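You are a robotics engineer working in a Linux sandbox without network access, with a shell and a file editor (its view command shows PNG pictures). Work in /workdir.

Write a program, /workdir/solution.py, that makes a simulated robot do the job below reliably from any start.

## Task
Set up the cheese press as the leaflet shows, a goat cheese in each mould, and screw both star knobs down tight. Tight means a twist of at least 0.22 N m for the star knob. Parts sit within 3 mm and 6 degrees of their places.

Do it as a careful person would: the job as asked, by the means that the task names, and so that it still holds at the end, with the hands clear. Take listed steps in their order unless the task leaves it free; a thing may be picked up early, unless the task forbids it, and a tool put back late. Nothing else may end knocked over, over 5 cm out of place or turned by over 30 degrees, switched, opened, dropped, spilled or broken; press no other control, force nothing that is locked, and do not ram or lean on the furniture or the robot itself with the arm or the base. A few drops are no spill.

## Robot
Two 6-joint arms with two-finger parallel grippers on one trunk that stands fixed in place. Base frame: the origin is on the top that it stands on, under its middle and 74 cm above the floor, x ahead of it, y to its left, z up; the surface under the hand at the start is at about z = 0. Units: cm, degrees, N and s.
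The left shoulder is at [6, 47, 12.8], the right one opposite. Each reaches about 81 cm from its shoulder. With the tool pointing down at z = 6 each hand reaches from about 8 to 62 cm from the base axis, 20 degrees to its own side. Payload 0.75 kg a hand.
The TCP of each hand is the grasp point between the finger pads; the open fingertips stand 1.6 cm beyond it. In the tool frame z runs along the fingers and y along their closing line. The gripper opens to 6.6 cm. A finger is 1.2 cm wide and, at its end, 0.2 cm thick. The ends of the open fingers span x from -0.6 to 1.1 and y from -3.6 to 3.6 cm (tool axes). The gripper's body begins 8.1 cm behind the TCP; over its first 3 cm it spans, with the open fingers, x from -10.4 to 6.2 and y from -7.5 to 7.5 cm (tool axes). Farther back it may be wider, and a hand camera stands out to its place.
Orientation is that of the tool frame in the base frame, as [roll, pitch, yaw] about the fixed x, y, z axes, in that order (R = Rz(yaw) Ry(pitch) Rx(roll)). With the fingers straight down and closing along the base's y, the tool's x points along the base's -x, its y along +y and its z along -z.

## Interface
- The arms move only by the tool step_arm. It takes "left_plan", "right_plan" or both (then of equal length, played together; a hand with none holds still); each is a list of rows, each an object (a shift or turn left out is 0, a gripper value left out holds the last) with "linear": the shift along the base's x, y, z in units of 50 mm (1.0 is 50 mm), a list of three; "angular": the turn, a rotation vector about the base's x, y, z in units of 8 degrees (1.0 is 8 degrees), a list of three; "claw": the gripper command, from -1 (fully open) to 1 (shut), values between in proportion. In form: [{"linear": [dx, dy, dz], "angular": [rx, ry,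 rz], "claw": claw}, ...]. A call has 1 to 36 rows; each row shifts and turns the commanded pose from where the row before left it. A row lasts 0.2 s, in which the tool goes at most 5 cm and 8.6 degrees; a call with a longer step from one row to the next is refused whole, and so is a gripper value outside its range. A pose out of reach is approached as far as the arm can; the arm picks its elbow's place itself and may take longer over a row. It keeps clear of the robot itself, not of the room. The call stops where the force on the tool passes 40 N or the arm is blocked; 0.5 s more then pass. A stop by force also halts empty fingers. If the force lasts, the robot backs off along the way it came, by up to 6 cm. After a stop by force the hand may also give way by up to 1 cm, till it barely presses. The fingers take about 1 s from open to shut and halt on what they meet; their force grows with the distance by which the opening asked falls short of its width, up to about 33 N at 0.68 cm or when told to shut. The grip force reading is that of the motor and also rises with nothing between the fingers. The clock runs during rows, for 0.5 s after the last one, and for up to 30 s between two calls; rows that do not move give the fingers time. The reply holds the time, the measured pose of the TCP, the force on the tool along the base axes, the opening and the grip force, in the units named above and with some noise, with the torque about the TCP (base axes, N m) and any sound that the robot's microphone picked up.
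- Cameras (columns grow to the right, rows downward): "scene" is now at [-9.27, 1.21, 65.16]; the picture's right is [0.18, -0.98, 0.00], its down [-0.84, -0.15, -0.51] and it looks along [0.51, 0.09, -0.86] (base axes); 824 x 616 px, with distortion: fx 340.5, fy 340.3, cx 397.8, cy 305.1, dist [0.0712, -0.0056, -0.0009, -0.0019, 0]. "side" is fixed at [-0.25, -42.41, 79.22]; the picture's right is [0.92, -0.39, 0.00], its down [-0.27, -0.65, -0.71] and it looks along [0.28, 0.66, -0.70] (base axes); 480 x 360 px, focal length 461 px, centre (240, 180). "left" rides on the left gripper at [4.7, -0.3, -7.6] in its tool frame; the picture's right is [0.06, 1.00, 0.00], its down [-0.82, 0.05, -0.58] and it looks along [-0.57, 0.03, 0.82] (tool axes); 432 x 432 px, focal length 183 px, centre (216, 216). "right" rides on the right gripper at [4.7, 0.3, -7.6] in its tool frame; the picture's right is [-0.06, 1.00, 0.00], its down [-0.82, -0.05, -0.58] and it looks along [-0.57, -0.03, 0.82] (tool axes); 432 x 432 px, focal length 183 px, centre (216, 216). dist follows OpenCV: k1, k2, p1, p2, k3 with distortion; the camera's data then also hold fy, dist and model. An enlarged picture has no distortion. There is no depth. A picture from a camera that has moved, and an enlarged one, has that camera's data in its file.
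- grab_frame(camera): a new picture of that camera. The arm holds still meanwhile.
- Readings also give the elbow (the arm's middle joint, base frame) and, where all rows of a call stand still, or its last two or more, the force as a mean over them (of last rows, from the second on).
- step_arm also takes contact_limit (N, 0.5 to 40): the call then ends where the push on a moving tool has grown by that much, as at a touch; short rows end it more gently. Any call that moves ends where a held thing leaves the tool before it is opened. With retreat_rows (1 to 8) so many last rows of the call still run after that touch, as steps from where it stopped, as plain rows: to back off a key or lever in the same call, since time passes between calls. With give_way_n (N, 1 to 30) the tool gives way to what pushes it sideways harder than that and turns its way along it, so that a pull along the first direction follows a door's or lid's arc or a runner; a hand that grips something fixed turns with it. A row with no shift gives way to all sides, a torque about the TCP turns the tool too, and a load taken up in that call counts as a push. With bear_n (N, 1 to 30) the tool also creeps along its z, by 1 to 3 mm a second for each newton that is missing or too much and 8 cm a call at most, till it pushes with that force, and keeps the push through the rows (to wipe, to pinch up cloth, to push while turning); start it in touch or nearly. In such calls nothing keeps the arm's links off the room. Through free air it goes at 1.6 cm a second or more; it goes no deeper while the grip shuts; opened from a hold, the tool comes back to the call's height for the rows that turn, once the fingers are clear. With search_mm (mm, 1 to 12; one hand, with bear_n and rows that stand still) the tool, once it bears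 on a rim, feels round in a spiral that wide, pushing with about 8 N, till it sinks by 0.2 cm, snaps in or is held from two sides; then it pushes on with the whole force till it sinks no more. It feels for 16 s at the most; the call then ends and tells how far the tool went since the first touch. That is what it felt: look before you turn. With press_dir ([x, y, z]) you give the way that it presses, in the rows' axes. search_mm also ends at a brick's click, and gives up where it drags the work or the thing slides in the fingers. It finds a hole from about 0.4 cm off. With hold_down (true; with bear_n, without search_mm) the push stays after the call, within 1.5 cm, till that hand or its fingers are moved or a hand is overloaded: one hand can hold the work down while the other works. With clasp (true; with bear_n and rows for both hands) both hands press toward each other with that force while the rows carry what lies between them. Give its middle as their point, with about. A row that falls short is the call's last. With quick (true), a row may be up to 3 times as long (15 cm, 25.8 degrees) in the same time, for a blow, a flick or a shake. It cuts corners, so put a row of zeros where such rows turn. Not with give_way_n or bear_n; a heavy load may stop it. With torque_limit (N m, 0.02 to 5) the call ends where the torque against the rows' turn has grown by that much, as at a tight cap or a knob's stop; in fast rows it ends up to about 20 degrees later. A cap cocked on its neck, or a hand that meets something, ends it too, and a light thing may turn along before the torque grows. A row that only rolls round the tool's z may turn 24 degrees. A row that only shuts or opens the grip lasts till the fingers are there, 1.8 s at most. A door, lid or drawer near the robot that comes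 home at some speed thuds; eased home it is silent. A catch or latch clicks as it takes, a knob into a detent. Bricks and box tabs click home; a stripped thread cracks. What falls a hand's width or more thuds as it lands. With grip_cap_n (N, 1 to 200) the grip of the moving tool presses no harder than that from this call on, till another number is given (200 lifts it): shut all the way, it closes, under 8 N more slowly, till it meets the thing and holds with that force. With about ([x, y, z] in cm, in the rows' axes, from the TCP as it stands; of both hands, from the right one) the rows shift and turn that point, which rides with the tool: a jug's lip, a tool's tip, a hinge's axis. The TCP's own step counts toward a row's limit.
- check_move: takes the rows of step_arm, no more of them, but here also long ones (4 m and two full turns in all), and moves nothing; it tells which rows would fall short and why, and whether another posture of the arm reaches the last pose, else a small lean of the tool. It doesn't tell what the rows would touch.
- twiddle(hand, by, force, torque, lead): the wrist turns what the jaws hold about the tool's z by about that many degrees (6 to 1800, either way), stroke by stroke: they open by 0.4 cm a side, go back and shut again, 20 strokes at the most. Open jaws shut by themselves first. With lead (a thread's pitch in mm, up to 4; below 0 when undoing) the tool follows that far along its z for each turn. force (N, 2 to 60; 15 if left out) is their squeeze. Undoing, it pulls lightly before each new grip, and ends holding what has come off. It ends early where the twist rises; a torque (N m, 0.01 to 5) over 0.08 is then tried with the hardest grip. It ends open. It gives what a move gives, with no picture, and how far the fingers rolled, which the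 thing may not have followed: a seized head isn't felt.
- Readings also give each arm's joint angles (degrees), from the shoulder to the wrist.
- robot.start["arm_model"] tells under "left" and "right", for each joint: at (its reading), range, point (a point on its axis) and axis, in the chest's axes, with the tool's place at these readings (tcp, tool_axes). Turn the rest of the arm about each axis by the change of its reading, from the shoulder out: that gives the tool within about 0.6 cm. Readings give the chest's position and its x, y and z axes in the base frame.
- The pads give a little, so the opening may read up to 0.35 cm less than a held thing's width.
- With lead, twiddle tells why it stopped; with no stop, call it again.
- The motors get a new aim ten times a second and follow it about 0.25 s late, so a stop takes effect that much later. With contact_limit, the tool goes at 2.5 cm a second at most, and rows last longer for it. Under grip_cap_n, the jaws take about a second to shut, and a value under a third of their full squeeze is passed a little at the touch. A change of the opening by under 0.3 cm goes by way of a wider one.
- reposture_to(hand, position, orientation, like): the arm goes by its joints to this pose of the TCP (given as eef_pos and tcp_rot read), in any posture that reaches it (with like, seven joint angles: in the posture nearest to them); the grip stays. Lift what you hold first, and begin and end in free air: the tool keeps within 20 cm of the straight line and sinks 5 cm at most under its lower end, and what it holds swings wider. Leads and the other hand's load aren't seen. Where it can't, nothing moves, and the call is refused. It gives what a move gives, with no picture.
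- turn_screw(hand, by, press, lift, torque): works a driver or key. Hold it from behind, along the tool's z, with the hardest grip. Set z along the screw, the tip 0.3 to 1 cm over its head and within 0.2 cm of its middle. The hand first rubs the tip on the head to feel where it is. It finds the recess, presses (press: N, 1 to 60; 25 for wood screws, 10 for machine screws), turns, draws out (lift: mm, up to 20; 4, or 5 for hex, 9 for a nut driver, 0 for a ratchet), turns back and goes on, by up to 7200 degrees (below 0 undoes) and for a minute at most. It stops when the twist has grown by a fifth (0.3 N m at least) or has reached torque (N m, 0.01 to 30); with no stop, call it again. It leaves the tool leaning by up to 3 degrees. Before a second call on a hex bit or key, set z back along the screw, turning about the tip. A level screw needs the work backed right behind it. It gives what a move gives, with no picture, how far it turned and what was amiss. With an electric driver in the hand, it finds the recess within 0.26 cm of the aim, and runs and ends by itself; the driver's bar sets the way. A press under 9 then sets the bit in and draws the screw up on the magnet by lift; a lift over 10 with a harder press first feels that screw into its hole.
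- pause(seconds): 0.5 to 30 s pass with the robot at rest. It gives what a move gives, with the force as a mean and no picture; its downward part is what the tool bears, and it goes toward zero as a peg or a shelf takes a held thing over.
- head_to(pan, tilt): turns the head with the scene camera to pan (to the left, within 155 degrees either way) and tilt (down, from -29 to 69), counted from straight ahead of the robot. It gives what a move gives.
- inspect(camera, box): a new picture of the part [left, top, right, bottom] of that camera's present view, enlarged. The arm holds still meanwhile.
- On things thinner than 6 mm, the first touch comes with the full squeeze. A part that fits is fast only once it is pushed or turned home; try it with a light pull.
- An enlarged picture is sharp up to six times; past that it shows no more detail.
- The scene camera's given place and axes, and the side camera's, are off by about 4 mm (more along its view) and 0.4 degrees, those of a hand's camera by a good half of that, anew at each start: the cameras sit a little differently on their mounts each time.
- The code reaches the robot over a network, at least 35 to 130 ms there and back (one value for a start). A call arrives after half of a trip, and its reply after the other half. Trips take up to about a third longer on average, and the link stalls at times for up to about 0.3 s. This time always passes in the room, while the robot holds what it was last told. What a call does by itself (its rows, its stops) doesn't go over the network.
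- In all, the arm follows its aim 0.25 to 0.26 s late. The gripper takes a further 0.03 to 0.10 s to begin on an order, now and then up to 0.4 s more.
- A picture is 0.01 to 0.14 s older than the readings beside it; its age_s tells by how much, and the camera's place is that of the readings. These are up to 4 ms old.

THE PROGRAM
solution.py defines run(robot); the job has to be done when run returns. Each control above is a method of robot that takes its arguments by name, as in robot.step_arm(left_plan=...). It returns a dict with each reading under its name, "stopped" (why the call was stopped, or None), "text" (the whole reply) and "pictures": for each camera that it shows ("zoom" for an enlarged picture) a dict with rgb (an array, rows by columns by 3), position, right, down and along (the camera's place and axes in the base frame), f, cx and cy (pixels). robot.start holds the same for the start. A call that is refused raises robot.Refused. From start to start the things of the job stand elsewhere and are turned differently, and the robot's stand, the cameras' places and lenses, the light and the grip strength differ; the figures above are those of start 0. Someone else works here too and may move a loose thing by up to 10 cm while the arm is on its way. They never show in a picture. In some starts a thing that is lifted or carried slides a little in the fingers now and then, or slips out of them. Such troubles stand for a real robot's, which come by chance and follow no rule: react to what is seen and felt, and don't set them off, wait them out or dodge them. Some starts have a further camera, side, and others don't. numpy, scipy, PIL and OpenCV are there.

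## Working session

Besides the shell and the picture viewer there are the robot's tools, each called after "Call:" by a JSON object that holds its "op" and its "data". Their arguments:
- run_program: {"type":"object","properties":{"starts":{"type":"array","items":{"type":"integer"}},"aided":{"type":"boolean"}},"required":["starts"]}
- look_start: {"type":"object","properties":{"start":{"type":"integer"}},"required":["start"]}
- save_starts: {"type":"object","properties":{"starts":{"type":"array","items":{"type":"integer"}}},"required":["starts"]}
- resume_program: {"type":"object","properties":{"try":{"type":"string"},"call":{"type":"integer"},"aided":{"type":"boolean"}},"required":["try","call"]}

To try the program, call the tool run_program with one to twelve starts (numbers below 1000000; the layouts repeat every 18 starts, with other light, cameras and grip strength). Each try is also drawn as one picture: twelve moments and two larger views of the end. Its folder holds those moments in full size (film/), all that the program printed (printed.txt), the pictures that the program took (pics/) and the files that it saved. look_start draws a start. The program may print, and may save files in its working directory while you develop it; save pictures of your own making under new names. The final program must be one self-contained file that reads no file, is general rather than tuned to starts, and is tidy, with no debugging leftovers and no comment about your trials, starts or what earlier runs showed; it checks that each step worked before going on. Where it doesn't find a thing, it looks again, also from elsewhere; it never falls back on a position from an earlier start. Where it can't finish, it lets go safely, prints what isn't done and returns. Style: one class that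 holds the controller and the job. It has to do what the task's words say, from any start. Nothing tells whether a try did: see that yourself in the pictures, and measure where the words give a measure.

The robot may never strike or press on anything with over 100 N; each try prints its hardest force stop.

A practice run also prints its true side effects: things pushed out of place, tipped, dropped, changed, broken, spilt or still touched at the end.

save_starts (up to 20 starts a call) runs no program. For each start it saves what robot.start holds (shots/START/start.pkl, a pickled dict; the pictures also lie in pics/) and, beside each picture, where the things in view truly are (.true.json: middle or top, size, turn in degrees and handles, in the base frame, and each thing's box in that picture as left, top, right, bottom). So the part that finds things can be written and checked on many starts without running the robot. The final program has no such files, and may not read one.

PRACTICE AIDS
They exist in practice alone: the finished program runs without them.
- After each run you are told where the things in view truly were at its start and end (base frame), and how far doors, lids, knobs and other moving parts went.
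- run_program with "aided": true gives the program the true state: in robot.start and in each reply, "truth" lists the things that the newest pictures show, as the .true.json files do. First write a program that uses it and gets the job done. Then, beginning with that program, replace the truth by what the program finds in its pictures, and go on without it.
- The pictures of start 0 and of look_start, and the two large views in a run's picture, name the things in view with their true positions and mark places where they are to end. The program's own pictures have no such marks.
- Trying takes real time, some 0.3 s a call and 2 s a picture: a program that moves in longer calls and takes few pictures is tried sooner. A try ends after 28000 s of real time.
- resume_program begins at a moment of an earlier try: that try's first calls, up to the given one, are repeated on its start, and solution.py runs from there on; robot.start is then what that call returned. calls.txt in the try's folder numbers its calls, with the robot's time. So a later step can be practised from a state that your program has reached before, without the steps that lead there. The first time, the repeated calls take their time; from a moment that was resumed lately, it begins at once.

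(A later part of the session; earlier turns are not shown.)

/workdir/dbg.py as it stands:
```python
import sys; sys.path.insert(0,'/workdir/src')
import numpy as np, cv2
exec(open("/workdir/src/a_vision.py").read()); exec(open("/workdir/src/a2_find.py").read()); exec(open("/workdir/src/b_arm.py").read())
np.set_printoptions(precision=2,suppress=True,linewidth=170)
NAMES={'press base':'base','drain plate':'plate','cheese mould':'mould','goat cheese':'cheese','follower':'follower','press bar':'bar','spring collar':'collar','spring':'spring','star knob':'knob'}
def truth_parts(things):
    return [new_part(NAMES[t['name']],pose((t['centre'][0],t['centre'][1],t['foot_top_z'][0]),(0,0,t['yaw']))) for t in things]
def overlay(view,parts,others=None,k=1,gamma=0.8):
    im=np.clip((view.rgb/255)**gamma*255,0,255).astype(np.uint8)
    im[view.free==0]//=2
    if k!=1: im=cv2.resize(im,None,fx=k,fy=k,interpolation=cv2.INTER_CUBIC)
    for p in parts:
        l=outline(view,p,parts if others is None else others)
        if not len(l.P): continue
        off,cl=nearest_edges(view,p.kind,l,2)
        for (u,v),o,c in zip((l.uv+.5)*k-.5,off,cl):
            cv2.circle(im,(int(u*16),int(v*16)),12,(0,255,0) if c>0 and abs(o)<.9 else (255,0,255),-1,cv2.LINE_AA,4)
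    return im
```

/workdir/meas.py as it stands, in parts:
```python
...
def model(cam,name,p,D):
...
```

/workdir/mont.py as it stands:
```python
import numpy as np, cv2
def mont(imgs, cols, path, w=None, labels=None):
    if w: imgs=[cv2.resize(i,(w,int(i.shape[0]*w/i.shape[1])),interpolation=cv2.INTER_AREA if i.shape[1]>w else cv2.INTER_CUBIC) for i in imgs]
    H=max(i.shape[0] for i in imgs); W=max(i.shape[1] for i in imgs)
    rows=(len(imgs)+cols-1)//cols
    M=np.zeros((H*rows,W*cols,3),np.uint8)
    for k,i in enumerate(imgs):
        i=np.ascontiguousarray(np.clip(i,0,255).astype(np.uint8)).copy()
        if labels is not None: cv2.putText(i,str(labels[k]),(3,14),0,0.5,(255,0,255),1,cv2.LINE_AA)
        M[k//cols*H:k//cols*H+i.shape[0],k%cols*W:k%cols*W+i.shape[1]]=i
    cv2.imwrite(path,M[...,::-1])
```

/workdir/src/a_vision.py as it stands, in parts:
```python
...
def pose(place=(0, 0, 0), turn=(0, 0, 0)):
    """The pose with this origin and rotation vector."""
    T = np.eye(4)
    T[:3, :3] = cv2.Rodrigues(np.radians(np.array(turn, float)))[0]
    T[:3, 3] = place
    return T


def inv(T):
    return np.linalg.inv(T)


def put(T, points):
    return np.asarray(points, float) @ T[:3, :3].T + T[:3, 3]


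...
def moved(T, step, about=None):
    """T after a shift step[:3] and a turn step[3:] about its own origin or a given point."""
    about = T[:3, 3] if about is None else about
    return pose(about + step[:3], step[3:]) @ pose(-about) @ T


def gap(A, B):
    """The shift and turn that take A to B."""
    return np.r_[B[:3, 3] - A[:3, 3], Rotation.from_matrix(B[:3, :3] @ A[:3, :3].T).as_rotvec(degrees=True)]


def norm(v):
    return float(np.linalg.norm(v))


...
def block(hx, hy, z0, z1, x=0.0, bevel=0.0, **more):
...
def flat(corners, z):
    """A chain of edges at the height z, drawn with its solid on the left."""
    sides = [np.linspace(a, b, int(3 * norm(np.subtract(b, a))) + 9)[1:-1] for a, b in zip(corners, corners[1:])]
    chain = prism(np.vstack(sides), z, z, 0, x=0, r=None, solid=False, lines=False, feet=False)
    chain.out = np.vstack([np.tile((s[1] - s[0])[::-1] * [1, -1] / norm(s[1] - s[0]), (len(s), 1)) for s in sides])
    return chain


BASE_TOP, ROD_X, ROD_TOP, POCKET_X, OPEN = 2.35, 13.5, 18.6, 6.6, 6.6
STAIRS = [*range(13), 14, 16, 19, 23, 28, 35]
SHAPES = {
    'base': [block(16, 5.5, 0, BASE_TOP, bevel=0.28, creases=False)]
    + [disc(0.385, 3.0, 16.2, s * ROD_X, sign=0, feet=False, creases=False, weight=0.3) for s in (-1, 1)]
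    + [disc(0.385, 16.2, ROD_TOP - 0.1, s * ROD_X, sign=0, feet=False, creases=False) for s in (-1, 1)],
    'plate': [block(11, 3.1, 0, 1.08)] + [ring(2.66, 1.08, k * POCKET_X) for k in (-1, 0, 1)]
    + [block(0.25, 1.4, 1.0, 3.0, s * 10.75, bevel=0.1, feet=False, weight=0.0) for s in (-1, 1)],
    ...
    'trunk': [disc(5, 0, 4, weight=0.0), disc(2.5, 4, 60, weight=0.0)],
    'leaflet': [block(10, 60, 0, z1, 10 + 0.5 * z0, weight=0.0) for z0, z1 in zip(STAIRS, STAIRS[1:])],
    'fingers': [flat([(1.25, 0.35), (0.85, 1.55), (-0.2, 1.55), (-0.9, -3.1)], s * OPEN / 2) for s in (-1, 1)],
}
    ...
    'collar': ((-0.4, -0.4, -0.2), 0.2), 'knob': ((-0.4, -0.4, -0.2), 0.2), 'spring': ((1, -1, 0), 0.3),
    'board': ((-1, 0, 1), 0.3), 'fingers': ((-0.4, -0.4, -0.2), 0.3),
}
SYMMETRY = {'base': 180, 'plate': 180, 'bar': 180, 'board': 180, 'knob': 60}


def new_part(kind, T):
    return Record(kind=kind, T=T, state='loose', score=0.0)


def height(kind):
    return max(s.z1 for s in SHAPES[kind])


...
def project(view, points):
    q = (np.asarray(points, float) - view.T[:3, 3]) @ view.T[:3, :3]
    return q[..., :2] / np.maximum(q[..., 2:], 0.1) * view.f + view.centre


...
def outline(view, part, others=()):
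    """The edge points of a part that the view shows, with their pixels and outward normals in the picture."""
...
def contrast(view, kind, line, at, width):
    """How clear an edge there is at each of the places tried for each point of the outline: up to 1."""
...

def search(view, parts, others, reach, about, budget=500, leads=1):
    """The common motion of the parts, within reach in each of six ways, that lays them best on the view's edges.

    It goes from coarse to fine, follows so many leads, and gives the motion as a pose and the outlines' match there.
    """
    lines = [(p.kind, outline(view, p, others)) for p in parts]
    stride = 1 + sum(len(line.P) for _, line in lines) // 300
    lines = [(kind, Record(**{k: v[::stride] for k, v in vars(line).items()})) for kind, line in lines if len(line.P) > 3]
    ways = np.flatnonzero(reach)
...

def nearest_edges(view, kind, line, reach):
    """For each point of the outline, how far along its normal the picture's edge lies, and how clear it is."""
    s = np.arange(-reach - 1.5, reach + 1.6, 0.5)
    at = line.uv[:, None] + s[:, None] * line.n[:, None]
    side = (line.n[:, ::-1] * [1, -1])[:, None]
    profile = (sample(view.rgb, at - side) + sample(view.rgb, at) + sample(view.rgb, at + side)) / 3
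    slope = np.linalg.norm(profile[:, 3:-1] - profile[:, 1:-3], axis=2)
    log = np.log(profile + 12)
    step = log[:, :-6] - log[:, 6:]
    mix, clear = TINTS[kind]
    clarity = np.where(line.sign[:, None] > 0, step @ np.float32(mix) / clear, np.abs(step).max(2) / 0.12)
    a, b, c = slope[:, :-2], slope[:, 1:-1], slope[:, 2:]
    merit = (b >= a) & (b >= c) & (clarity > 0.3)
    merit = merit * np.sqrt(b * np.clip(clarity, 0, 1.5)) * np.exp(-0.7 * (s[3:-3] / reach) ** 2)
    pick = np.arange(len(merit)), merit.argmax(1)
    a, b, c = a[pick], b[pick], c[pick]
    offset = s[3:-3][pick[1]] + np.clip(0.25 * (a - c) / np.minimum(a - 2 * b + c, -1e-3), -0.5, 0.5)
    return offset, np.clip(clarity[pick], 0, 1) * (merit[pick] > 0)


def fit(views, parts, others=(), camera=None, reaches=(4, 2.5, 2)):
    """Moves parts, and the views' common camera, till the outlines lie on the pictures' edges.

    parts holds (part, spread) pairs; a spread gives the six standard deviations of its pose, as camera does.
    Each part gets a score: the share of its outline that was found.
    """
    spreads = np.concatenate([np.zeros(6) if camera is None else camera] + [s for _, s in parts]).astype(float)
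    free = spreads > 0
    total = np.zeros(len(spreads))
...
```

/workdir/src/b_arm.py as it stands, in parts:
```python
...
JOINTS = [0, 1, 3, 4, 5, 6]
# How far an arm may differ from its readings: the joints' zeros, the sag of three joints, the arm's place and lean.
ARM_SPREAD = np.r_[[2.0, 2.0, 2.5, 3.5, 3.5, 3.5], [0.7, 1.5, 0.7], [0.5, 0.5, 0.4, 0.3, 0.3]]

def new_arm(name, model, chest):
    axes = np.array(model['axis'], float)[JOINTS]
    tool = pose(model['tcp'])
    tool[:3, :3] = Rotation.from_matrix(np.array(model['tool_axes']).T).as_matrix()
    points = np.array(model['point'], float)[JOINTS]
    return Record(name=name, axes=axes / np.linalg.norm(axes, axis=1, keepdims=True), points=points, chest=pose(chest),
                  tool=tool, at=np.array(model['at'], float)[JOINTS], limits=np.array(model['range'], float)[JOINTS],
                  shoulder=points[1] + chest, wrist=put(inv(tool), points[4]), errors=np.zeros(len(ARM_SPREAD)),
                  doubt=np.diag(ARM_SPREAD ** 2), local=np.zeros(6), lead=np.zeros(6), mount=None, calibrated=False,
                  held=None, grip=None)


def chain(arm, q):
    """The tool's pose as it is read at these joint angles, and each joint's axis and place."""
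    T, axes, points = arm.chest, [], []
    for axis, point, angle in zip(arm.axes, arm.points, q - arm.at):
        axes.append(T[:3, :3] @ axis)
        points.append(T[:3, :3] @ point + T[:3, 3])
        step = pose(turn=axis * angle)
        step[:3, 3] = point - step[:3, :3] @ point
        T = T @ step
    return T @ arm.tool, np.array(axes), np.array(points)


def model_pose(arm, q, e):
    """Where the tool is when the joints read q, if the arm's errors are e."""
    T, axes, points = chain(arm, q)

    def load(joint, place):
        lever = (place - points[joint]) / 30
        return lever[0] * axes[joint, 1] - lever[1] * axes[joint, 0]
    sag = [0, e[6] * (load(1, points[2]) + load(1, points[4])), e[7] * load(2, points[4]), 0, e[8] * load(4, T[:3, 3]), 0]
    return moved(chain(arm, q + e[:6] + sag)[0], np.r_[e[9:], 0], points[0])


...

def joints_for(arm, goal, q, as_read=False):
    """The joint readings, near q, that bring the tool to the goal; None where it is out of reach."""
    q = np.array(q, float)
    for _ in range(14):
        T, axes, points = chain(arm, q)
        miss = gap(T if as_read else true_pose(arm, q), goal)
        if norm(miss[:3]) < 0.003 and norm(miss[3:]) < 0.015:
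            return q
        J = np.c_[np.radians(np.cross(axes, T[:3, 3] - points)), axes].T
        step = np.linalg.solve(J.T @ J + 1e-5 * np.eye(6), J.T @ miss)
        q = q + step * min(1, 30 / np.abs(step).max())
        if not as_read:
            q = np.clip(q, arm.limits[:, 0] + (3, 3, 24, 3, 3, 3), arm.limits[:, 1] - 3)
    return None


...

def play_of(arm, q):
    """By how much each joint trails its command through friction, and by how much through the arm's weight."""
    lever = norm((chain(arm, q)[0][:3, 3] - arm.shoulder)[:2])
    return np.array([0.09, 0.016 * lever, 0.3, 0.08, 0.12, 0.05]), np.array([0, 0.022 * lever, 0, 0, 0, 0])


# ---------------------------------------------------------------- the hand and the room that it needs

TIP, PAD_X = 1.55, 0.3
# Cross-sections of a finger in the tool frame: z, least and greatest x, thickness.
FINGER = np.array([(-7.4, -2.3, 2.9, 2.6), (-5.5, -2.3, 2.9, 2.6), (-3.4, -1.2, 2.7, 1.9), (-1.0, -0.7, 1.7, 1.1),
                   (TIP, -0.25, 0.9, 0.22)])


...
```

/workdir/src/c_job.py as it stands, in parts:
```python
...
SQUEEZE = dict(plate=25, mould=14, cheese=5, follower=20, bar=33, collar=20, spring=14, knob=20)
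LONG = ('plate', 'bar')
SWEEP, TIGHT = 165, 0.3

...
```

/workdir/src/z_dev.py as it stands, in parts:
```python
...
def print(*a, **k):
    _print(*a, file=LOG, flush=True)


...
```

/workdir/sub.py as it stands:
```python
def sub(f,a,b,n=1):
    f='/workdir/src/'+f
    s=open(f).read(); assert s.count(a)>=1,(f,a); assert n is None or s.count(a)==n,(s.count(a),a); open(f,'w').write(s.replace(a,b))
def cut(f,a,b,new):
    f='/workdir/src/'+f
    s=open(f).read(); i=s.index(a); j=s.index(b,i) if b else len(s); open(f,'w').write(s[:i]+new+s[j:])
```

```bash
cd /workdir && cat > t31.py <<'E'
import pickle,glob,sys
import numpy as np
np.set_printoptions(precision=3,suppress=True,linewidth=200)
exec(open('/workdir/dbg.py').read())
from scipy.optimize import least_squares
data,=pickle.load(open('/tmp/plays.pkl','rb'))
def loads(a,q):
    T,axes,points=chain(a,q)
    def load(j,p):
        l=(p-points[j])/30
        return l[0]*axes[j,1]-l[1]*axes[j,0]
    return np.array([0,load(1,points[2])+load(1,points[4]),load(2,points[4]),load(3,T[:3,3]),load(4,T[:3,3]),0])
def res(x,D):
    out=[]
    for a,q0,lead0,q,lead,q1,g,held,s in D:
        C=moved(chain(a,q0+lead0*x[6:]-x[:6]*loads(a,q0))[0],g)
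        qq=q1+lead*x[6:]-x[:6]*loads(a,q1)
        T,axes,points=chain(a,qq)
        J=np.c_[np.radians(np.cross(axes,T[:3,3]-points)),axes].T
        out.append(np.linalg.solve(J,gap(T,C)))
    return np.array(out)
x0=np.r_[0,.52,.47,1.3,1.2,0,np.ones(6)]
for name,D in (('big',[d for d in data if norm(d[6][:3])>4 or norm(d[6][3:])>15]),('mid',[d for d in data if 1.2<norm(d[6][:3])<4 and norm(d[6][3:])<15]),('small',[d for d in data if norm(d[6][:3])<1.2 and norm(d[6][3:])<15][::2])):
    r0=res(x0,D); Js=np.stack([(res(x0+0.3*e,D)-r0)/0.3 for e in np.eye(12)],-1)
    e=np.abs([d[5]-d[3] for d in D])
    print(name,len(D),'old',np.median(e,0),np.percentile(e,90,0)); print('  new',np.median(np.abs(r0),0),np.percentile(np.abs(r0),90,0))
    use=[1,2,3,4,6,7,8,9,10,11] if name=='big' else [6,7,8,9,10,11]
    o=least_squares(lambda y:(r0+Js[...,use]@y).ravel(),np.zeros(len(use)),loss='cauchy',f_scale=0.15)
    r=o.fun.reshape(-1,6)
    print('  fit',x0[use]+o.x,np.median(np.abs(r),0),np.percentile(np.abs(r),90,0))
E
python3 t31.py
```

```text
big 487 old [0.2  0.66 0.72 0.28 0.5  0.32] [1.15 1.89 2.93 1.49 2.49 1.26]
  new [0.13 0.23 0.38 0.14 0.22 0.21] [0.42 0.59 1.04 0.38 0.61 0.57]
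  fit [0.5  0.41 1.26 1.12 0.96 1.11 1.41 0.81 1.28 2.46] [0.12 0.23 0.31 0.14 0.22 0.2 ] [0.42 0.63 0.98 0.38 0.59 0.57]
mid 524 old [0.08 0.29 0.24 0.12 0.21 0.16] [0.26 1.01 0.73 0.35 0.56 0.51]
  new [0.08 0.2  0.24 0.12 0.21 0.15] [0.26 0.91 0.66 0.34 0.55 0.49]
  fit [1.34 1.03 1.28 1.08 0.95 0.64] [0.08 0.2  0.22 0.12 0.21 0.16] [0.26 0.91 0.62 0.34 0.55 0.48]
small 866 old [0.07 0.1  0.17 0.09 0.15 0.13] [0.19 0.35 0.53 0.29 0.39 0.36]
  new [0.07 0.09 0.17 0.1  0.15 0.13] [0.19 0.32 0.51 0.29 0.39 0.36]
  fit [1.53 1.07 1.41 1.3  1.34 0.96] [0.06 0.09 0.14 0.1  0.15 0.13] [0.19 0.32 0.49 0.29 0.39 0.37]
```

```bash
cd /workdir && for r in 015_start0 015_start2 014_start8 014_start16; do echo == $r; grep -n "fetch\|gripped\|MISHAP\|<\|seated\|entered" runs/$r/log.txt | cut -c1-170 | awk '/<.*(thud|slip|left the|out of|ound)/{print prev2; print prev; print; } {prev2=prev; prev=$0}' | head -16; done; grep -h "^     <" runs/01[45]*/log.txt | sed 's/[0-9]\+/N/g' | cut -c1-150 | sort | uniq -c | sort -rn | head -12
```

```text
== 015_start0
40:  72   81 fetch mould [28.83 26.82] left cost 0.0 yaw -41 [ 0.  0. -1.] 
55:  93  108   gripped mould 4.99 11.7 [0.08 0.   0.05]
58:     <97 step_arm: stopped in row 1 (left hand): the held thing left the tool; the commanded pose is now the measured one>
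91: 149  162 fetch mould [28.06 27.14] left cost 0.0 yaw -42 [ 0.  0. -1.] 
104: 166  179   gripped mould 4.95 12.3 [-0.05  0.01 -0.01]
107:     <170 step_arm: stopped in row 10 (left hand): the held thing left the tool; the commanded pose is now the measured one>
== 015_start2
14:  30   39 fetch plate [ 29.85 -10.68] right cost 0.9 yaw 95 [ 0.17  0.   -0.98] 
25:  47   57   gripped plate 6.14 20.9 [ 0.04  0.04 -0.06]
34:     <59 step_arm: stopped in row 1 (right hand): the held thing left the tool; the commanded pose is now the measured one>
== 014_start8
== 014_start16
      3      <N step_arm: stops so far: N, the hardest at N N | stopped in row N (left hand): the force on the tool passed its limit at N N (the readings are 
      2      <N twiddle: fingers rolled: N.N | strokes: N>
      2      <N step_arm: stopped in row N (left hand): the held thing left the tool; the commanded pose is now the measured one>
      1      <N step_arm: the left upper arm leant on something, up to N N | stopped in row N (left hand): the held thing left the tool; the commanded pose is
      1      <N step_arm: stops so far: N | stopped in row N (left hand): the arm was blocked (hand on something outside); the commanded pose is now the measu
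      1      <N step_arm: stopped in row N (right hand): the held thing left the tool; the commanded pose is now the measured one>
      1      <N step_arm: heard: thud | stopped in row N (left hand): the held thing left the tool; the commanded pose is now the measured one>grep: runs/014_start8/log.txt: No such file or directory
grep: runs/014_start16/log.txt: No such file or directory
```

```bash
cd /workdir && sed -n 55,60p runs/015_start0/log.txt | cut -c1-200; sed -n 94,97p runs/015_start0/calls.txt;  sed -n 104,109p runs/015_start0/log.txt | cut -c1-200; sed -n 167,171p runs/015_start0/calls.txt; sed -n 25,36p runs/015_start2/log.txt | cut -c1-200; sed -n 47,60p runs/015_start2/calls.txt | tr '\n' ';'; echo; for r in 014_start8 014_start16; do grep -n -B4 -A1 "left the tool\|MISHAP" runs/$r/printed.txt | cut -c1-180 | head -24; done; grep -l "left the tool" runs/01[2345]*/*.txt; for s in 0 1 2 3 4 5 6 7 9 10 11 12; do echo -n "$s: "; grep -c gripped runs/015_start$s/log.txt; grep "in hand" runs/015_start$s/log.txt | awk -F'[][]' '{split($2,a," "); if (a[1]^2+a[3]^2>0.16 || a[5]^2>9) print}' | cut -c1-90 | head -4; done
```

```text
  93  108   gripped mould 4.99 11.7 [0.08 0.   0.05]
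  96  109     in hand [-0.11 -0.04  0.83  1.05  1.99 -0.02] 0.3 0.57 228
  96  109    look left [ 0.    0.04 -0.03 -0.12 -0.11 -0.02] [0.81] bas:1.00 bar:0.79 boa:1.00 mou:0.77 che:0.98 che:1.00 spr:0.79 spr:0.52 col:0.95 col:0.78
     <97 step_arm: stopped in row 1 (left hand): the held thing left the tool; the commanded pose is now the measured one>
  97  111 MISHAP the left arm was stopped: stopped in row 1 (left hand): the held thing left the tool; the commanded pose is now the measured one
 105  119 survey {} bas(19.6,5.7):0.46 bar(46.0,4.9):0.96 boa(30.7,36.9):0.97 mou(10.7,29.6):0.90 mou(36.2,25.2):0.77 che(30.8,36.9):0.99 che(38.8,36.7):0.98 che(22.7,37.2):0.99 fol(20.3,46.8):0.89 fo
94 109.3 s step_arm
95 109.4 s inspect
96 109.4 s inspect
97 110.7 s step_arm
 166  179   gripped mould 4.95 12.3 [-0.05  0.01 -0.01]
 169  180     in hand [ 0.02  0.03 -0.    0.25 -0.04  0.  ] 0.75 0.67 211
 169  180    look left [-0.03  0.03 -0.04 -0.19  0.05 -0.08] [0.84] bas:0.35 bar:0.85 boa:1.00 che:0.96 che:1.00 spr:0.77 spr:0.73 kno:0.91 col:0.98 col:0.75
     <170 step_arm: stopped in row 10 (left hand): the held thing left the tool; the commanded pose is now the measured one>
 170  184 MISHAP the left arm was stopped: stopped in row 10 (left hand): the held thing left the tool; the commanded pose is now the measured one
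 178  193 survey {} bas(19.6,5.7):0.55 bar(46.0,4.9):0.95 boa(30.7,36.9):0.97 mou(10.7,29.6):0.88 mou(18.3,12.5):0.29 che(30.7,37.0):1.00 che(38.8,36.7):0.98 che(22.7,37.2):0.99 fol(20.2,46.8):0.92 fo
167 180.5 s step_arm
168 180.5 s inspect
169 180.6 s inspect
170 183.5 s step_arm
171 184.5 s pause
  47   57   gripped plate 6.14 20.9 [ 0.04  0.04 -0.06]
  50   58     in hand [-0.02 -0.05 -0.01  0.19 -0.07 -0.22] 0.95 0.95 313
  50   58    look right [-0.01 -0.05  0.04  0.1  -0.01  0.36] [0.68] bas:0.92 boa:0.94 mou:0.56 mou:0.66 mou:0.62 che:0.82 che:0.92 che:0.89 fol:0.62 fol:0.78 spr:0.68 spr:0.52 kno:0.15 kno:0.73 col:0
  52   65     in hand [-0.01 -0.    0.02 -0.06 -0.02 -0.02] 0.98 0.98 179
  52   65    look right [-0.01 -0.08 -0.07  0.06 -0.05 -0.23] [0.82] bas:0.88 boa:0.95 mou:0.58 mou:0.71 che:0.95 fol:0.87 fol:0.94 spr:1.00
  55   68     steer 3 miss 0.12
  56   68     in hand [ 0.01 -0.   -0.03  0.05  0.13 -0.06] 0.94 0.96 179
  56   68    look right [0.01 0.01 0.13 0.01 0.08 0.13] [0.79] bas:0.93 boa:1.00 mou:0.55 mou:0.93 che:0.90 fol:0.88 spr:1.00
  58   68    head [-0.09  0.1  -0.01  0.   -0.   -0.08] 0.63 0.73
     <59 step_arm: stopped in row 1 (right hand): the held thing left the tool; the commanded pose is now the measured one>
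  59   70 MISHAP the right arm was stopped: stopped in row 1 (right hand): the held thing left the tool; the commanded pose is now the measured one
  67   80 survey {'plate': 1} bas(17.1,5.7):0.77 bar(46.1,5.1):0.99 boa(35.0,35.4):0.81 mou(15.6,30.2):0.91 mou(28.0,26.4):0.87 mou(37.7,25.9):0.77 che(43.1,35.9):0.99 che(35.0,35.5):1.00 che(27.0,35.
47 56.7 s step_arm;48 57.9 s step_arm;49 58.0 s inspect;50 58.1 s inspect;51 64.9 s step_arm;52 65.0 s inspect;53 66.3 s step_arm;54 67.2 s step_arm;55 68.0 s step_arm;56 68.1 s inspect;57 68.4 s grab_frame;58 68.5 s inspect;59 69.9 s step_arm;60 71.0 s pause;
18-  38   44     steer 4 miss 0.07
19-  39   46   gripped plate 6.14 23.0 [ 0.04  0.04 -0.03]
20-  42   47     in hand [ 0.    0.01  0.02  0.13 -0.06  0.09] 0.96 0.96 320
21-  42   47    look left [ 0.    0.03  0.    0.02  0.23 -0.14] [0.86] bas:0.93 col:0.95 col:0.89 col:0.92
22:     <43 step_arm: clock: 53.3 | left joints allow a turn about the tool's z of: [180.0, -160.0] | stopped in row 28 (left hand): the held thing left the tool; the commanded pos
23:  43   53 MISHAP the left arm was stopped: stopped in row 28 (left hand): the held thing left the tool; the commanded pose is now the measured one
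24-  51   64 survey {'plate': 1} bas(16.9,3.6):0.81 bar(46.6,-0.1):1.00 boa(27.2,36.8):0.92 mou(16.8,26.2):0.90 mou(34.5,26.7):0.71 mou(25.6,26.7):0.88 che(27.2,36.8):0.98 che(19.2
25-  52   67 ======== checkpoint plate
26:  52   67 MISHAP no plate can be reached
27-  59   71 survey {'plate': 1} bas(16.9,3.6):0.79 bar(46.6,-0.1):1.00 boa(27.2,36.8):0.92 mou(16.8,26.2):0.92 mou(34.5,26.7):0.73 mou(25.6,26.7):0.86 che(27.2,36.8):0.99 che(19.2
28-  60   74 ======== checkpoint plate
29:  60   74 MISHAP no plate can be reached
30-  67   79 survey {'plate': 1} bas(16.9,3.6):0.80 bar(46.6,-0.0):1.00 boa(27.1,36.8):0.94 mou(16.8,26.2):0.91 mou(34.5,26.7):0.71 mou(25.6,26.8):0.86 che(27.2,36.8):0.98 che(19.2
31-  68   82 ======== checkpoint plate
32:  68   82 MISHAP no plate can be reached
33-  75   86 survey {'plate': 1} bas(16.9,3.6):0.80 bar(46.6,-0.0):1.00 boa(27.2,36.8):0.92 mou(16.8,26.2):0.90 mou(34.5,26.7):0.71 mou(25.6,26.8):0.86 che(27.2,36.8):0.98 che(19.2
34-  76   88 ======== checkpoint plate
35:  76   88 MISHAP no plate can be reached
36-  83   93 survey {'plate': 1} bas(16.9,3.6):0.79 bar(46.6,-0.1):1.00 boa(27.1,36.8):0.94 mou(16.8,26.2):0.90 mou(34.5,26.7):0.73 mou(25.6,26.7):0.87 che(27.2,36.8):0.98 che(19.2
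132- 205  201     steer 0 miss 0.04
133- 206  203   gripped cheese 4.21 4.8 [-0.    0.03 -0.05]
134- 209  205     in hand [-0.07  0.04 -0.16 -0.23  0.53  0.02] 0.88 0.88 133
135- 209  205    look left [0.   0.   0.02 0.02 0.05 0.04] [0.87] boa:1.00 che:0.94 fol:0.79
136:     <210 step_arm: clock: 207.6 | left joints allow a turn about the tool's z of: [170.0, -170.0] | stopped in row 10 (left hand): the held thing left the tool; the commanded 
137: 210  208 MISHAP the left arm was stopped: stopped in row 10 (left hand): the held thing left the tool; the commanded pose is now the measured one
138- 218  216 survey {'cheese': 1} bas(22.3,3.6):0.71 pla(22.3,3.7):0.54 bar(52.6,4.1):0.99 boa(34.4,35.8):0.95 mou(21.4,-2.8):0.96 mou(23.2,10.3):0.98 mou(22.3,3.7):0.98 che(34.5,
--
149- 231  231     steer 0 miss 0.05
150- 232  233   gripped cheese 4.21 2.4 [-0.02 -0.01 -0.1 ]
151- 235  234     in hand [ 0.04  0.02 -0.15 -0.03  0.92  0.  ] 0.92 0.92 137
152- 235  234    look left [ 0.01  0.    0.06  0.16  0.01 -0.09] [0.78] boa:1.00 che:0.93 fol:0.85 fol:0.86 kno:0.36
153:     <236 step_arm: clock: 237.0 | left joints allow a turn about the tool's z of: [170.0, -170.0] | stopped in row 8 (left hand): the held thing left the tool; the commanded p
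154: 236  237 MISHAP the left arm was stopped: stopped in row 8 (left hand): the held thing left the tool; the commanded pose is now the measured one
155- 244  245 survey {'cheese': 1} bas(22.3,3.6):0.71 pla(22.3,3.7):0.53 bar(52.6,4.1):1.00 boa(34.4,35.8):0.96 mou(21.4,-2.8):0.97 mou(23.2,10.3):0.98 mou(22.3,3.7):0.98 che(26.4,
--
227- 340  340       lower 0.00 [ 0.06  0.3  -0.09 -0.14 -0.07  0.13] [1.3, -2.7, 3.2]
228- 340  340   seated cheese left -0.09
229- 345  344    look left [ 0.02  0.    0.04 -0.    0.05 -0.  ] [0.79] bas:0.93 pla:0.76 mou:0.86 mou:0.80 mou:0.85 *che:0.54 spr:1.00 kno:0.79 col:0.95 col:0.87 col:0.86 che:0.32
230- 346  345 ======== checkpoint cheese
231: 346  345 MISHAP no cheese can be reached
232- 354  359 survey {'cheese': 1} bas(22.3,3.6):0.61 pla(22.3,3.7):0.53 bar(52.7,4.1):1.00 boa(34.4,35.8):0.88 mou(21.3,-2.7):0.96 mou(23.2,10.2):0.98 mou(22.3,3.6):0.99 che(22.3,
233- 355  362 ======== checkpoint cheese
234: 355  362 MISHAP no cheese can be reached
runs/014_start16/printed.txt
runs/014_start8/printed.txt
runs/015_start0/log.txt
runs/015_start1/log.txt
runs/015_start2/log.txt
runs/015_start4/log.txt
0: 22
  96  109     in hand [-0.11 -0.04  0.83  1.05  1.99 -0.02] 0.3 0.57 228
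 204  223     in hand [ 0.01 -0.04  0.54  0.28 -0.36  0.  ] 0.5 0.81 108
 781  804     in hand [-0.18  0.01  0.43  0.15 15.65 -0.  ] 0.38 0.8 93
 901  928     in hand [-0.4  -0.    0.    0.03  7.57 -0.  ] 0.06 0.62 45
1: 11
2: 1
3: 11
4: 11
5: 20
 206  209     in hand [ 0.01  0.01  0.52  0.03  0.29 -0.  ] 0.9 0.92 71
6: 9
7: 11
 464  472     in hand [-0.25  0.07  1.1  -0.16  0.81 -0.02] 0.53 0.84 89
 550  558     in hand [ 0.05  0.01  0.02 -0.31  4.44 -0.25] 0.43 0.96 83
 566  580     in hand [ 0.22 -0.01  0.43  0.04 -0.2   0.25] 0.57 1.0 85
9: 6
10: 11
 561  566     in hand [-0.07 -0.   -0.04 -0.59 -5.96 -0.89] 0.34 0.92 84
11: 6
12: 11
 559  544     in hand [-0.08 -0.04 -0.16 -0.4  -3.54 -0.02] 0.67 0.9 83
```

```bash
cd /workdir && for s in 0 5; do grep "entered\|BLOCKED\|seated\|MISHAP" runs/015_start$s/log.txt | awk '{$1="";$2=""; printf "%s;", $0}' | cut -c1-2000; echo; done; cat runs/015_start*/log.txt | grep "entered\|BLOCKED" | awk '{print $3,$4,$5}' | sort | uniq -c | tr '\n' ';'; cat runs/015_start*/log.txt | grep "MISHAP" | cut -c11-90 | sort | uniq -c | sort -rn
```

```text
  MISHAP the plate is not where it was;  entered plate 0 left 0.16;  MISHAP the left arm was stopped: stopped in row 1 (left hand): the held thing left the tool; the commanded pose is now the measured one;  entered mould 0 left -0.05;  MISHAP the left arm was stopped: stopped in row 10 (left hand): the held thing left the tool; the commanded pose is now the measured one;  entered mould 0 left 0.08;  entered mould 0 left 0.03;  entered cheese 0 left -0.05;  seated cheese left -0.03;  entered cheese 0 left -0.15;  seated cheese left 0.11;  entered cheese 0 left -0.02;  seated cheese left -0.03;  entered follower 0 left 0.12;  seated follower left -0.02;  entered follower 0 left 0.09;  seated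 follower left 0.17;  entered follower 0 left 0.01;  seated follower left 0.09;  MISHAP the base is not where it was;  MISHAP the base is not where it was;  entered bar 0 left -0.00;  seated bar left 0.27;  entered collar 0 left -0.23;  seated collar left 2.83;  MISHAP the collar is stuck on its way down;  entered collar 0 left -0.24;  seated collar left -0.39;  BLOCKED collar 0 left 0.45;  entered collar 1 left -0.05;  seated collar left -0.09;  entered spring 0 left 0.10;  MISHAP the fingers did not get down beside the spring;  entered spring 0 left -0.12;  seated spring left 0.02;  entered spring 0 left -0.08;  seated spring left 0.11;  MISHAP the right camera does not show the parts as expected;  entered collar 0 left -0.12;  seated collar left -0.21;  MISHAP the left camera does not show the parts as expected;  BLOCKED collar 0 left 0.45;  BLOCKED collar 1 left 0.38;  entered collar 2 left 0.01;  seated collar left -0.03;  BLOCKED knob 0 left 0.30;  BLOCKED knob 0 left 0.27;  MISHAP the right arm is at the end of its reach;

  entered plate 0 left 0.09;  entered mould 0 left -0.05;  entered mould 0 left 0.13;  entered mould 0 left -0.04;  entered cheese 0 left -0.01;  seated cheese left 0.09;  entered cheese 0 left 0.13;  seated cheese left 0.04;  entered cheese 0 left 0.10;  seated cheese left 0.02;  entered follower 0 left -0.07;  seated follower left 0.03;  entered follower 0 left 0.01;  seated follower left 0.05;  MISHAP the left camera does not show the parts as expected;  entered follower 0 left -0.12;  seated follower left -0.15;  entered bar 0 left -0.27;  seated bar left -0.01;  MISHAP the right camera does not show the parts as expected;  entered collar 0 left 0.00;  seated collar left -0.02;  entered collar 0 left 0.13;  seated collar left -0.01;  entered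 spring 0 left 0.07;  entered spring 0 left 0.02;  seated spring left -0.26;  entered spring 0 left -0.08;  seated spring left -0.02;  MISHAP the right camera does not show the parts as expected;  entered collar 0 left 0.05;  seated collar left -0.17;  MISHAP the left camera does not show the parts as expected;  entered collar 0 left -0.04;  seated collar left -0.03;  MISHAP the left camera does not show the parts as expected;  entered knob 0 left -0.21;  BLOCKED knob 0 left 0.41;  MISHAP the right arm is at the end of its reach;

      9 BLOCKED bar 0;      9 BLOCKED bar 1;      9 BLOCKED bar 2;      9 BLOCKED bar 3;      9 BLOCKED bar 4;      9 BLOCKED bar 5;      2 BLOCKED collar 0;      1 BLOCKED collar 1;      3 BLOCKED knob 0;      7 entered bar 0;     31 entered cheese 0;      7 entered collar 0;      1 entered collar 1;      1 entered collar 2;     26 entered follower 0;      1 entered knob 0;     33 entered mould 0;     11 entered plate 0;      6 entered spring 0;     12 MISHAP the base is not where it was
      9 MISHAP the bar did not go into its place
      7 MISHAP the left camera does not show the parts as expected
      6 MISHAP no cheese can be reached
      5 MISHAP the bar is stuck on its way down
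      5 MISHAP no follower can be reached
      3 MISHAP the right camera does not show the parts as expected
      3 MISHAP the plate is not where it was
      3 MISHAP no plate can be reached
      2 MISHAP the right arm is at the end of its reach
      2 MISHAP the left arm was stopped: stopped in row 22 (left hand): the force on the
      1 MISHAP the right arm was stopped: stopped in row 1 (right hand): the held thing 
      1 MISHAP the mould is not where it was
      1 MISHAP the left arm was stopped: stopped in row 6 (left hand): the arm was block
      1 MISHAP the left arm was stopped: stopped in row 22 (left hand): the held thing l
      1 MISHAP the left arm was stopped: stopped in row 21 (left hand): the force on the
      1 MISHAP the left arm was stopped: stopped in row 10 (left hand): the held thing l
      1 MISHAP the left arm was stopped: stopped in row 1 (left hand): the held thing le
      1 MISHAP the fingers did not get down beside the spring
      1 MISHAP the collar is stuck on its way down
      1 MISHAP the cheese is not where it was
      1 MISHAP no bar can be reached
```

```bash
cd /workdir && cat rp.py dbg.py ov.py t29.py | head -90; ls runs/015_start5/pics | tail -5
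```

```text
import glob,json,cv2,numpy as np,pickle,re,os
def pics(run):
    calls=[int(l.split()[0]) for l in open(f'runs/{run}/calls.txt') if l.split()[-1] in('inspect','grab_frame')]
    fs=sorted((f for f in glob.glob(f'runs/{run}/pics/*.png') if '/000_' not in f and not re.search(r'_(left|right|side)\.png',f)),key=lambda f:int(os.path.basename(f).split('_')[0]))
    if len(fs)!=len(calls): print(run,len(fs),len(calls))
    return dict(zip(calls[len(calls)-len(fs):],fs))
def pic(f):
    d=json.load(open(f[:-3]+'json')); d['rgb']=np.ascontiguousarray(cv2.imread(f)[...,::-1]); return d
def ov(run,n,k=0): return pickle.load(open(f'runs/{run}/ov/{n:04d}_{k}.pkl','rb'))
import sys; sys.path.insert(0,'/workdir/src')
import numpy as np, cv2
exec(open("/workdir/src/a_vision.py").read()); exec(open("/workdir/src/a2_find.py").read()); exec(open("/workdir/src/b_arm.py").read())
np.set_printoptions(precision=2,suppress=True,linewidth=170)
NAMES={'press base':'base','drain plate':'plate','cheese mould':'mould','goat cheese':'cheese','follower':'follower','press bar':'bar','spring collar':'collar','spring':'spring','star knob':'knob'}
def truth_parts(things):
    return [new_part(NAMES[t['name']],pose((t['centre'][0],t['centre'][1],t['foot_top_z'][0]),(0,0,t['yaw']))) for t in things]
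def overlay(view,parts,others=None,k=1,gamma=0.8):
    im=np.clip((view.rgb/255)**gamma*255,0,255).astype(np.uint8)
    im[view.free==0]//=2
    if k!=1: im=cv2.resize(im,None,fx=k,fy=k,interpolation=cv2.INTER_CUBIC)
    for p in parts:
        l=outline(view,p,parts if others is None else others)
        if not len(l.P): continue
        off,cl=nearest_edges(view,p.kind,l,2)
        for (u,v),o,c in zip((l.uv+.5)*k-.5,off,cl):
            cv2.circle(im,(int(u*16),int(v*16)),12,(0,255,0) if c>0 and abs(o)<.9 else (255,0,255),-1,cv2.LINE_AA,4)
    return im
import sys,glob,cv2
from mont import mont
run=sys.argv[1]; a,b=int(sys.argv[2]),int(sys.argv[3])
fs=[f for f in sorted(glob.glob(f'runs/{run}/ov/*.jpg')) if a<=int(f.split('/')[-1][:4])<=b]
ims=[];lab=[]
for f in fs:
    im=cv2.imread(f)[...,::-1]
    if im.shape[0]!=432: im=cv2.resize(im,(864,432*864//im.shape[1]*im.shape[0]//432))
    for k in range(0,im.shape[1],432): ims.append(im[:,k:k+432]); lab.append(f.split('/')[-1][:-4])
mont(ims[:16],4 if len(ims)>6 else 3 if len(ims)>4 else 2,'pics/a.png',labels=lab,w=None if len(ims)>6 else 576 if len(ims)>4 else 800); print(len(ims))
from dbg import *
from rp import *
from mont import mont
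# leaflet: rectify the whole scene picture on a leaning plane
ims=[]
for s in (3,9,12,6):
    run=f'015_start{s}'
    f=sorted(glob.glob(f'runs/{run}/pics/*scene.png'))[2]; p=pic(f); v=new_view(p)
    K=np.array([[p['f'],0,p['cx']-.5],[0,p.get('fy',p['f']),p['cy']-.5],[0,0,1]])
    lean=27
    Y,S=np.meshgrid(np.arange(45,-20,-.1),np.arange(45,-5,-.1))
    P=np.dstack([50.5+S*np.sin(np.radians(lean)),Y,S*np.cos(np.radians(lean))])
    q=put(inv(v.T),P.reshape(-1,3)); uv=cv2.projectPoints(q,np.zeros(3),np.zeros(3),K,np.array(p['dist'],float))[0].reshape(*Y.shape,2)
    ims.append(sample(p['rgb'],uv))
    z=new_view(pic(pics(run)[5])); 
    h=lambda pts:np.median(sample(z.log,project(z,pts)).reshape(-1,3),0)@HUE_AXES.T
    t=h(TABLE[60:180:4,200:300:4]@np.eye(2,3))
    print(s,f,'paper',h(P[380:440:3,150:300:3])-t,'cheese',[h(put(T,np.array([[(0,0,3.8),(1,0,3.8),(0,1,3.8)]])))-t for k,T,_ in ov(run,6)['parts'] if k=='cheese'][:2])
mont(ims,2,'pics/b.png')
# knob height from the looks before its pick
for s in (5,0):
    run=f'015_start{s}'; P=pics(run)
    for l in open(f'runs/{run}/log.txt'):
        if '*kno' in l:
            n=int(l.split()[0]); o=ov(run,n); vs=[]
            for k,d in enumerate(o['views']):
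                v=new_view(pic(P[n-len(o['views'])+1+k])); v.T=d['T']; vs.append(v)
            ks=[new_part(k,T) for k,T,st in o['parts'] if k=='knob']; kn=min(ks,key=lambda p:norm(p.T[:3,3]-vs[0].T[:3,3])); T=kn.T
            fit(vs,[(kn,np.array([.5,.5,.5,0,0,5]))],[kn],reaches=(7,5,4,3,2,2)); print(s,n,T[:3,3],gap(T,kn.T),round(kn.score,2))
        if 'gripped knob' in l: g=1
        elif 'in hand' in l and globals().get('g'): print('   ',l.strip()); g=0
992_zoom.png
995_zoom.json
995_zoom.png
996_zoom.json
996_zoom.png
```

```bash
cd /workdir && cp -r src src_017
python3 - <<'E'
from sub import *
f='a_vision.py'
sub(f,"import numpy as np\nfrom scipy.spatial","import numpy as np\nfrom scipy.linalg import block_diag\nfrom scipy.spatial")
sub(f,"""    'leaflet': [block(10, 60, 0, z1, 10 + 0.5 * z0, weight=0.0) for z0, z1 in zip(STAIRS, STAIRS[1:])],
""","""    'leaflet': [block(10, 22, 0, z1, 9.7 + 0.5 * z0, weight=0.0) for z0, z1 in zip(STAIRS, STAIRS[1:])],
    'sheet': [flat([(12, 21), (0, 21), (0, -21), (12, -21)], 0)],
""")
sub(f,"STAIRS = [*range(13), 14, 16, 19, 23, 28, 35]","STAIRS = [*range(13), 14, 16, 19, 23, 28]")
sub(f,"'board': ((-1, 0, 1), 0.3), 'fingers'","'board': ((-1, 0, 1), 0.3), 'sheet': ((-0.3, 0.3, 0.7), 0.1), 'fingers'")
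sub(f,"""SYMMETRY = {""","""LONG = ('plate', 'bar')
SYMMETRY = {""")
sub(f,"""def new_part(kind, T):
    return Record(kind=kind, T=T, state='loose', score=0.0)


def height(kind):
    return max(s.z1 for s in SHAPES[kind])
""","""def new_part(kind, T, state='loose'):
    \"\"\"A part is loose where it stands on the table or the board, and stray where it lies in any other way.\"\"\"
    return Record(kind=kind, T=T, state=state, score=0.0, shown=0.0, checked=False)


def height(kind):
    return max(s.z1 for s in SHAPES[kind])


def middle_of(part):
    return put(part.T, (0, 0, height(part.kind) / 2))


def rims(solid):
    return np.vstack([np.c_[solid.rim, np.full(len(solid.rim), z)] for z in (solid.z0, solid.z1)])
""")
cut(f,"def search(view, parts","def nearest_edges",'''def search(views, parts, others, reach, about, budget=500, leads=1):
    """The common motion of the parts, within reach in each of six ways, that lays them best on the views' edges.

    It goes from coarse to fine, follows so many leads, and gives the motion as a pose and the outlines' match there.
    """
    lines = [(view, p.kind, outline(view, p, others)) for view in views for p in parts]
    stride = 1 + sum(len(line.P) for *_, line in lines) // 300
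    lines = [(view, kind, Record(**{k: v[::stride] for k, v in vars(line).items()}))
             for view, kind, line in lines if len(line.P) > 3]
    length = max(sum(line.weight.sum() for *_, line in lines), 12)
    ways = np.flatnonzero(reach)

    def refine(motion, reach, leads):
        nudged = [moved(motion, 0.01 * np.eye(6)[k], about) for k in ways]
        flows = []
        for view, _, line in lines:
            line.uv = project(view, put(motion, line.P))
            flows.append(np.stack([project(view, put(T, line.P)) - line.uv for T in nudged], 1) * 100)
        pace = np.sqrt(np.median((np.vstack(flows) ** 2).sum(2), 0)) + 1e-6
        width = 1.3
        while np.prod(2 * np.ceil(reach * pace / width) + 1) > budget:
            width *= 1.15
        axes = [np.linspace(-r, r, 2 * int(np.ceil(r * p / width)) + 1) for r, p in zip(reach, pace)]
        steps = np.stack(np.meshgrid(*axes), -1).reshape(-1, len(ways))
        total = sum(line.weight @ contrast(view, kind, line, line.uv[:, None] + steps @ flow, max(1.5, 0.8 * width))
                    for (view, kind, line), flow in zip(lines, flows)) / length
        doubts, results = 0.02 * ((steps / reach) ** 2).sum(1), []
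        for _ in range(leads if width > 1.6 else 1):
            k = (total - doubts).argmax()
            result = moved(motion, steps[k] @ np.eye(6)[ways], about), float(total[k])
            if width > 1.6:
                result = refine(result[0], np.minimum(0.7 * reach, 1.4 * width / pace), 1)
            results.append((result[1] - doubts[k], result))
            doubts[(np.abs(steps - steps[k]) * pace < 1.6 * width).all(1)] = 9
        return max(results, key=lambda pair: pair[0])[1]
    return refine(np.eye(4), np.array(reach, float)[ways], leads) if lines else (np.eye(4), 0.0)


''')
cut(f,"def fit(views, parts",None,'''def spread(shift, turn):
    """The covariance of a pose with these standard deviations, each given for all three axes or for each one."""
    return np.diag(np.r_[np.broadcast_to(shift, 3), np.broadcast_to(turn, 3)].astype(float) ** 2)


FIXED = spread(0, 0)


def on_table(kind, shift):
    """The covariance of a part that stands on a level surface."""
    return spread((shift, shift, 0), (0, 0, (kind in SYMMETRY) * shift * (30 if kind == 'knob' else 5)))


def fit(views, parts, others=(), camera=FIXED, reaches=(4, 2.5, 2), off=()):
    """Moves parts, and the views' common camera, till the outlines lie on the pictures' edges.

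    parts holds pairs of a part and its covariance; off tells how far the camera, and then each part, already is from
    where it was expected. Each part gets a score: the share of its outline that was found. The new covariance of
    the camera and of each part is returned.
    """
    doubt = block_diag(camera, *(doubt for _, doubt in parts))
    free = np.diag(doubt) > 0
    prior = inv(doubt[np.ix_(free, free)])
    total = np.r_[off, np.zeros(len(free) - len(off))]
    for reach in reaches:
        A, residuals, sigmas, weights, owners, shown = [], [], [], [], [], []
        for view, (k, (part, _)) in itertools.product(views, enumerate(parts)):
            eye, R = view.T[:3, 3], view.T[:3, :3]
            line = outline(view, part, others)
            part.score = part.shown = 0.0
            if not len(line.P):
                continue
            offset, clarity = nearest_edges(view, part.kind, line, reach)
            q = (line.P - eye) @ R
            scale = view.f / q[:, 2]
            g = np.c_[line.n, -(line.n * q[:, :2]).sum(1) / q[:, 2]] * scale[:, None] @ R.T
            rows = np.zeros((len(g), len(free)))
            rows[:, :6] = -np.c_[g, np.radians(np.cross(line.P - eye, g))]
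            rows[:, 6 * k + 6:6 * k + 12] = np.c_[g, np.radians(np.cross(line.P - part.T[:3, 3], g))]
            A.append(rows[:, free])
            residuals.append(offset)
            sigmas.append(np.hypot(0.35, 0.012 * scale))
            weights.append(line.weight * clarity)
            shown.append(line.weight)
            owners.append(np.full(len(g), k))
        if not A:
            break
        A, (r, sigma, weight, owner, shown) = np.vstack(A), map(np.concatenate, (residuals, sigmas, weights, owners, shown))
        step = np.zeros(len(free))
        for softness in np.linspace(reach / 2, 0, 6) if free.any() else ():
            w = weight / (1 + ((r - A @ step[free]) / (1.3 * sigma + softness)) ** 2) ** 2 / (2 * sigma) ** 2
            doubt[np.ix_(free, free)] = left = inv((A.T * w) @ A + prior)
            step[free] = left @ (A.T @ (w * r) - prior @ total[free])
        total += step
        for view in views:
            view.T = moved(view.T, step[:6])
        found = np.minimum(2 * weight, shown) * (np.abs(r - A @ step[free]) < 0.3 + 1.5 * sigma)
        for k, (part, _) in enumerate(parts):
            part.T = moved(part.T, step[6 * k + 6:6 * k + 12])
            part.shown = float(shown[owner == k].sum())
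            part.score = float(found[owner == k].sum() / max(part.shown, 12))
    return [doubt[k:k + 6, k:k + 6] for k in range(0, len(doubt), 6)]


def settle_on(views, part, others, reach, turn=0.0):
    """Slides and turns a standing part to where the views show it; gives the match of its outline."""
    turn = 30 if part.kind == 'knob' else turn * (part.kind in SYMMETRY)
    motion, match = search(views, [part], others, (reach, reach, 0, 0, 0, turn), part.T[:3, 3], 1500 if turn else 500)
    part.T = motion @ part.T
    return match


def fit_freely(views, part, others, reach):
    """Moves and tilts a part that may lie in any way to where the views show it."""
    tilt, turn = (4, 3) if part.kind in LONG else (12, 0)
    for ways in ((reach, reach, reach, 0, 0, turn), (0.3, 0.3, 0, tilt, tilt, 0)):
        part.T = search(views, [part], others, ways, middle_of(part), 1500, 2)[0] @ part.T
    fit(views, [(part, spread(0.3, tilt / 3))], others, reaches=(5, 4, 3, 2))
''')

f='b_arm.py'
cut(f,"# How far an arm may differ","def new_arm",'''# How far an arm may differ from its readings: the joints' zeros, the sag of three joints, the arm's place and lean,
# and last a shift and turn of the tool that hold only near its present pose.
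ARM_SPREAD = np.r_[[2.0, 2.0, 2.5, 3.5, 3.5, 3.5], [0.7, 1.5, 0.7], [0.5, 0.5, 0.4, 0.3, 0.3], [0.17] * 3, [0.35] * 3]


''')
cut(f,"    return Record(name=name, axes","def chain",'''    return Record(name=name, axes=axes / np.linalg.norm(axes, axis=1, keepdims=True), points=points, chest=pose(chest),
                  tool=tool, at=np.array(model['at'], float)[JOINTS], limits=np.array(model['range'], float)[JOINTS],
                  shoulder=points[1] + chest, wrist=put(inv(tool), points[4]), errors=np.zeros(len(ARM_SPREAD)),
                  doubt=np.diag(ARM_SPREAD ** 2), seen=tool, lead=np.zeros(6), mount=None, calibrated=False,
                  held=None, grip=None)


''')
cut(f,"def model_pose","def joints_for",'''def loads(arm, q):
    """How heavily the arm's weight bears on each joint."""
    T, axes, points = chain(arm, q)
    levers = np.array([points[0], points[2] + points[4] - points[1], points[4], T[:3, 3], T[:3, 3], points[5]]) - points
    return (levers[:, 0] * axes[:, 1] - levers[:, 1] * axes[:, 0]) / 30


def true_pose(arm, q=None, errors=None):
    """Where the tool truly is, now or at these joint readings."""
    q, e = arm.q if q is None else q, arm.errors if errors is None else errors
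    T, _, points = chain(arm, q + e[:6] + loads(arm, q) * (0, e[6], e[7], 0, e[8], 0))
    return moved(moved(T, np.r_[e[9:14], 0], points[0]), e[14:])


def expect(arm, mount):
    """The pose of a thing that rides on the tool, how it depends on the arm's errors, and its covariance."""
    tool = true_pose(arm)
    fade = np.r_[np.ones(14), np.full(6, 0.95 * np.exp(-norm(gap(arm.seen, tool) / np.repeat((20, 90), 3))))]
    arm.doubt = arm.doubt * np.outer(fade, fade) + np.diag(ARM_SPREAD ** 2 * (1.0001 - fade ** 2))
    arm.seen, T = tool, tool @ mount
    H = np.stack([gap(T, true_pose(arm, errors=arm.errors + 0.01 * e) @ mount) * 100 for e in np.eye(len(fade))], 1)
    return Record(T=T, H=H, doubt=H @ arm.doubt @ H.T, mount=mount)


def learn(arm, expected, seen, doubt):
    """Updates the arm's errors from the pose in which such a thing was seen, and the covariance that is left."""
    gain = arm.doubt @ expected.H.T @ inv(expected.doubt)
    arm.errors = arm.errors + gain @ gap(expected.T, seen)
    arm.doubt = arm.doubt - gain @ (expected.doubt - doubt) @ gain.T
    arm.seen = seen @ inv(expected.mount)
    for _ in range(2):
        arm.errors[14:] += gap(true_pose(arm), arm.seen)


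''')
cut(f,"def play_of","# ---------------------------------------------------------------- the hand",'''def play_of(arm, q):
    """By how much each joint trails its command through friction, and how far the arm's weight takes it beyond."""
    lever = norm((chain(arm, q)[0][:3, 3] - arm.shoulder)[:2])
    return np.array([0.12, 0.017 * lever, 0.4, 0.09, 0.15, 0.07]), loads(arm, q) * (0, 0.5, 0.43, 1.25, 1.15, 0)


def forearm(arm, q):
    """Points along the underside of the forearm."""
    points = chain(arm, q)[2]
    return (np.linspace(points[4], points[2], 12)[:8, None] + [(-2, 0, -3), (2, 0, -3), (0, -2, -3), (0, 2, -3)]).reshape(-1, 3)


''')
E
python3 - <<'E'
import pickle,glob,numpy as np
Q=[]
for s in (0,1,3,5,6,7,9,10,11,12):
    f=open('/workdir/runs/015_start%d/plays.pkl'%s,'rb')
    while True:
        try: p=pickle.load(f)
        except EOFError: break
        Q.append(p[8])
Q=np.array(Q); print(np.percentile(Q,[0,1,5,50,95,99,100],0).round(0))
E
```

```text
[[ -13.  -46.   45.  -12.   38. -151.]
 [  -5.  -30.   57.   -7.   45.  -61.]
 [   3.  -19.   64.   -2.   51.  -48.]
 [  68.   13.   86.    1.   71.   -1.]
 [  76.   38.  141.    7.   90.   25.]
 [  80.   46.  149.   13.  102.   86.]
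 [  89.   48.  159.   15.  114.  113.]]
```

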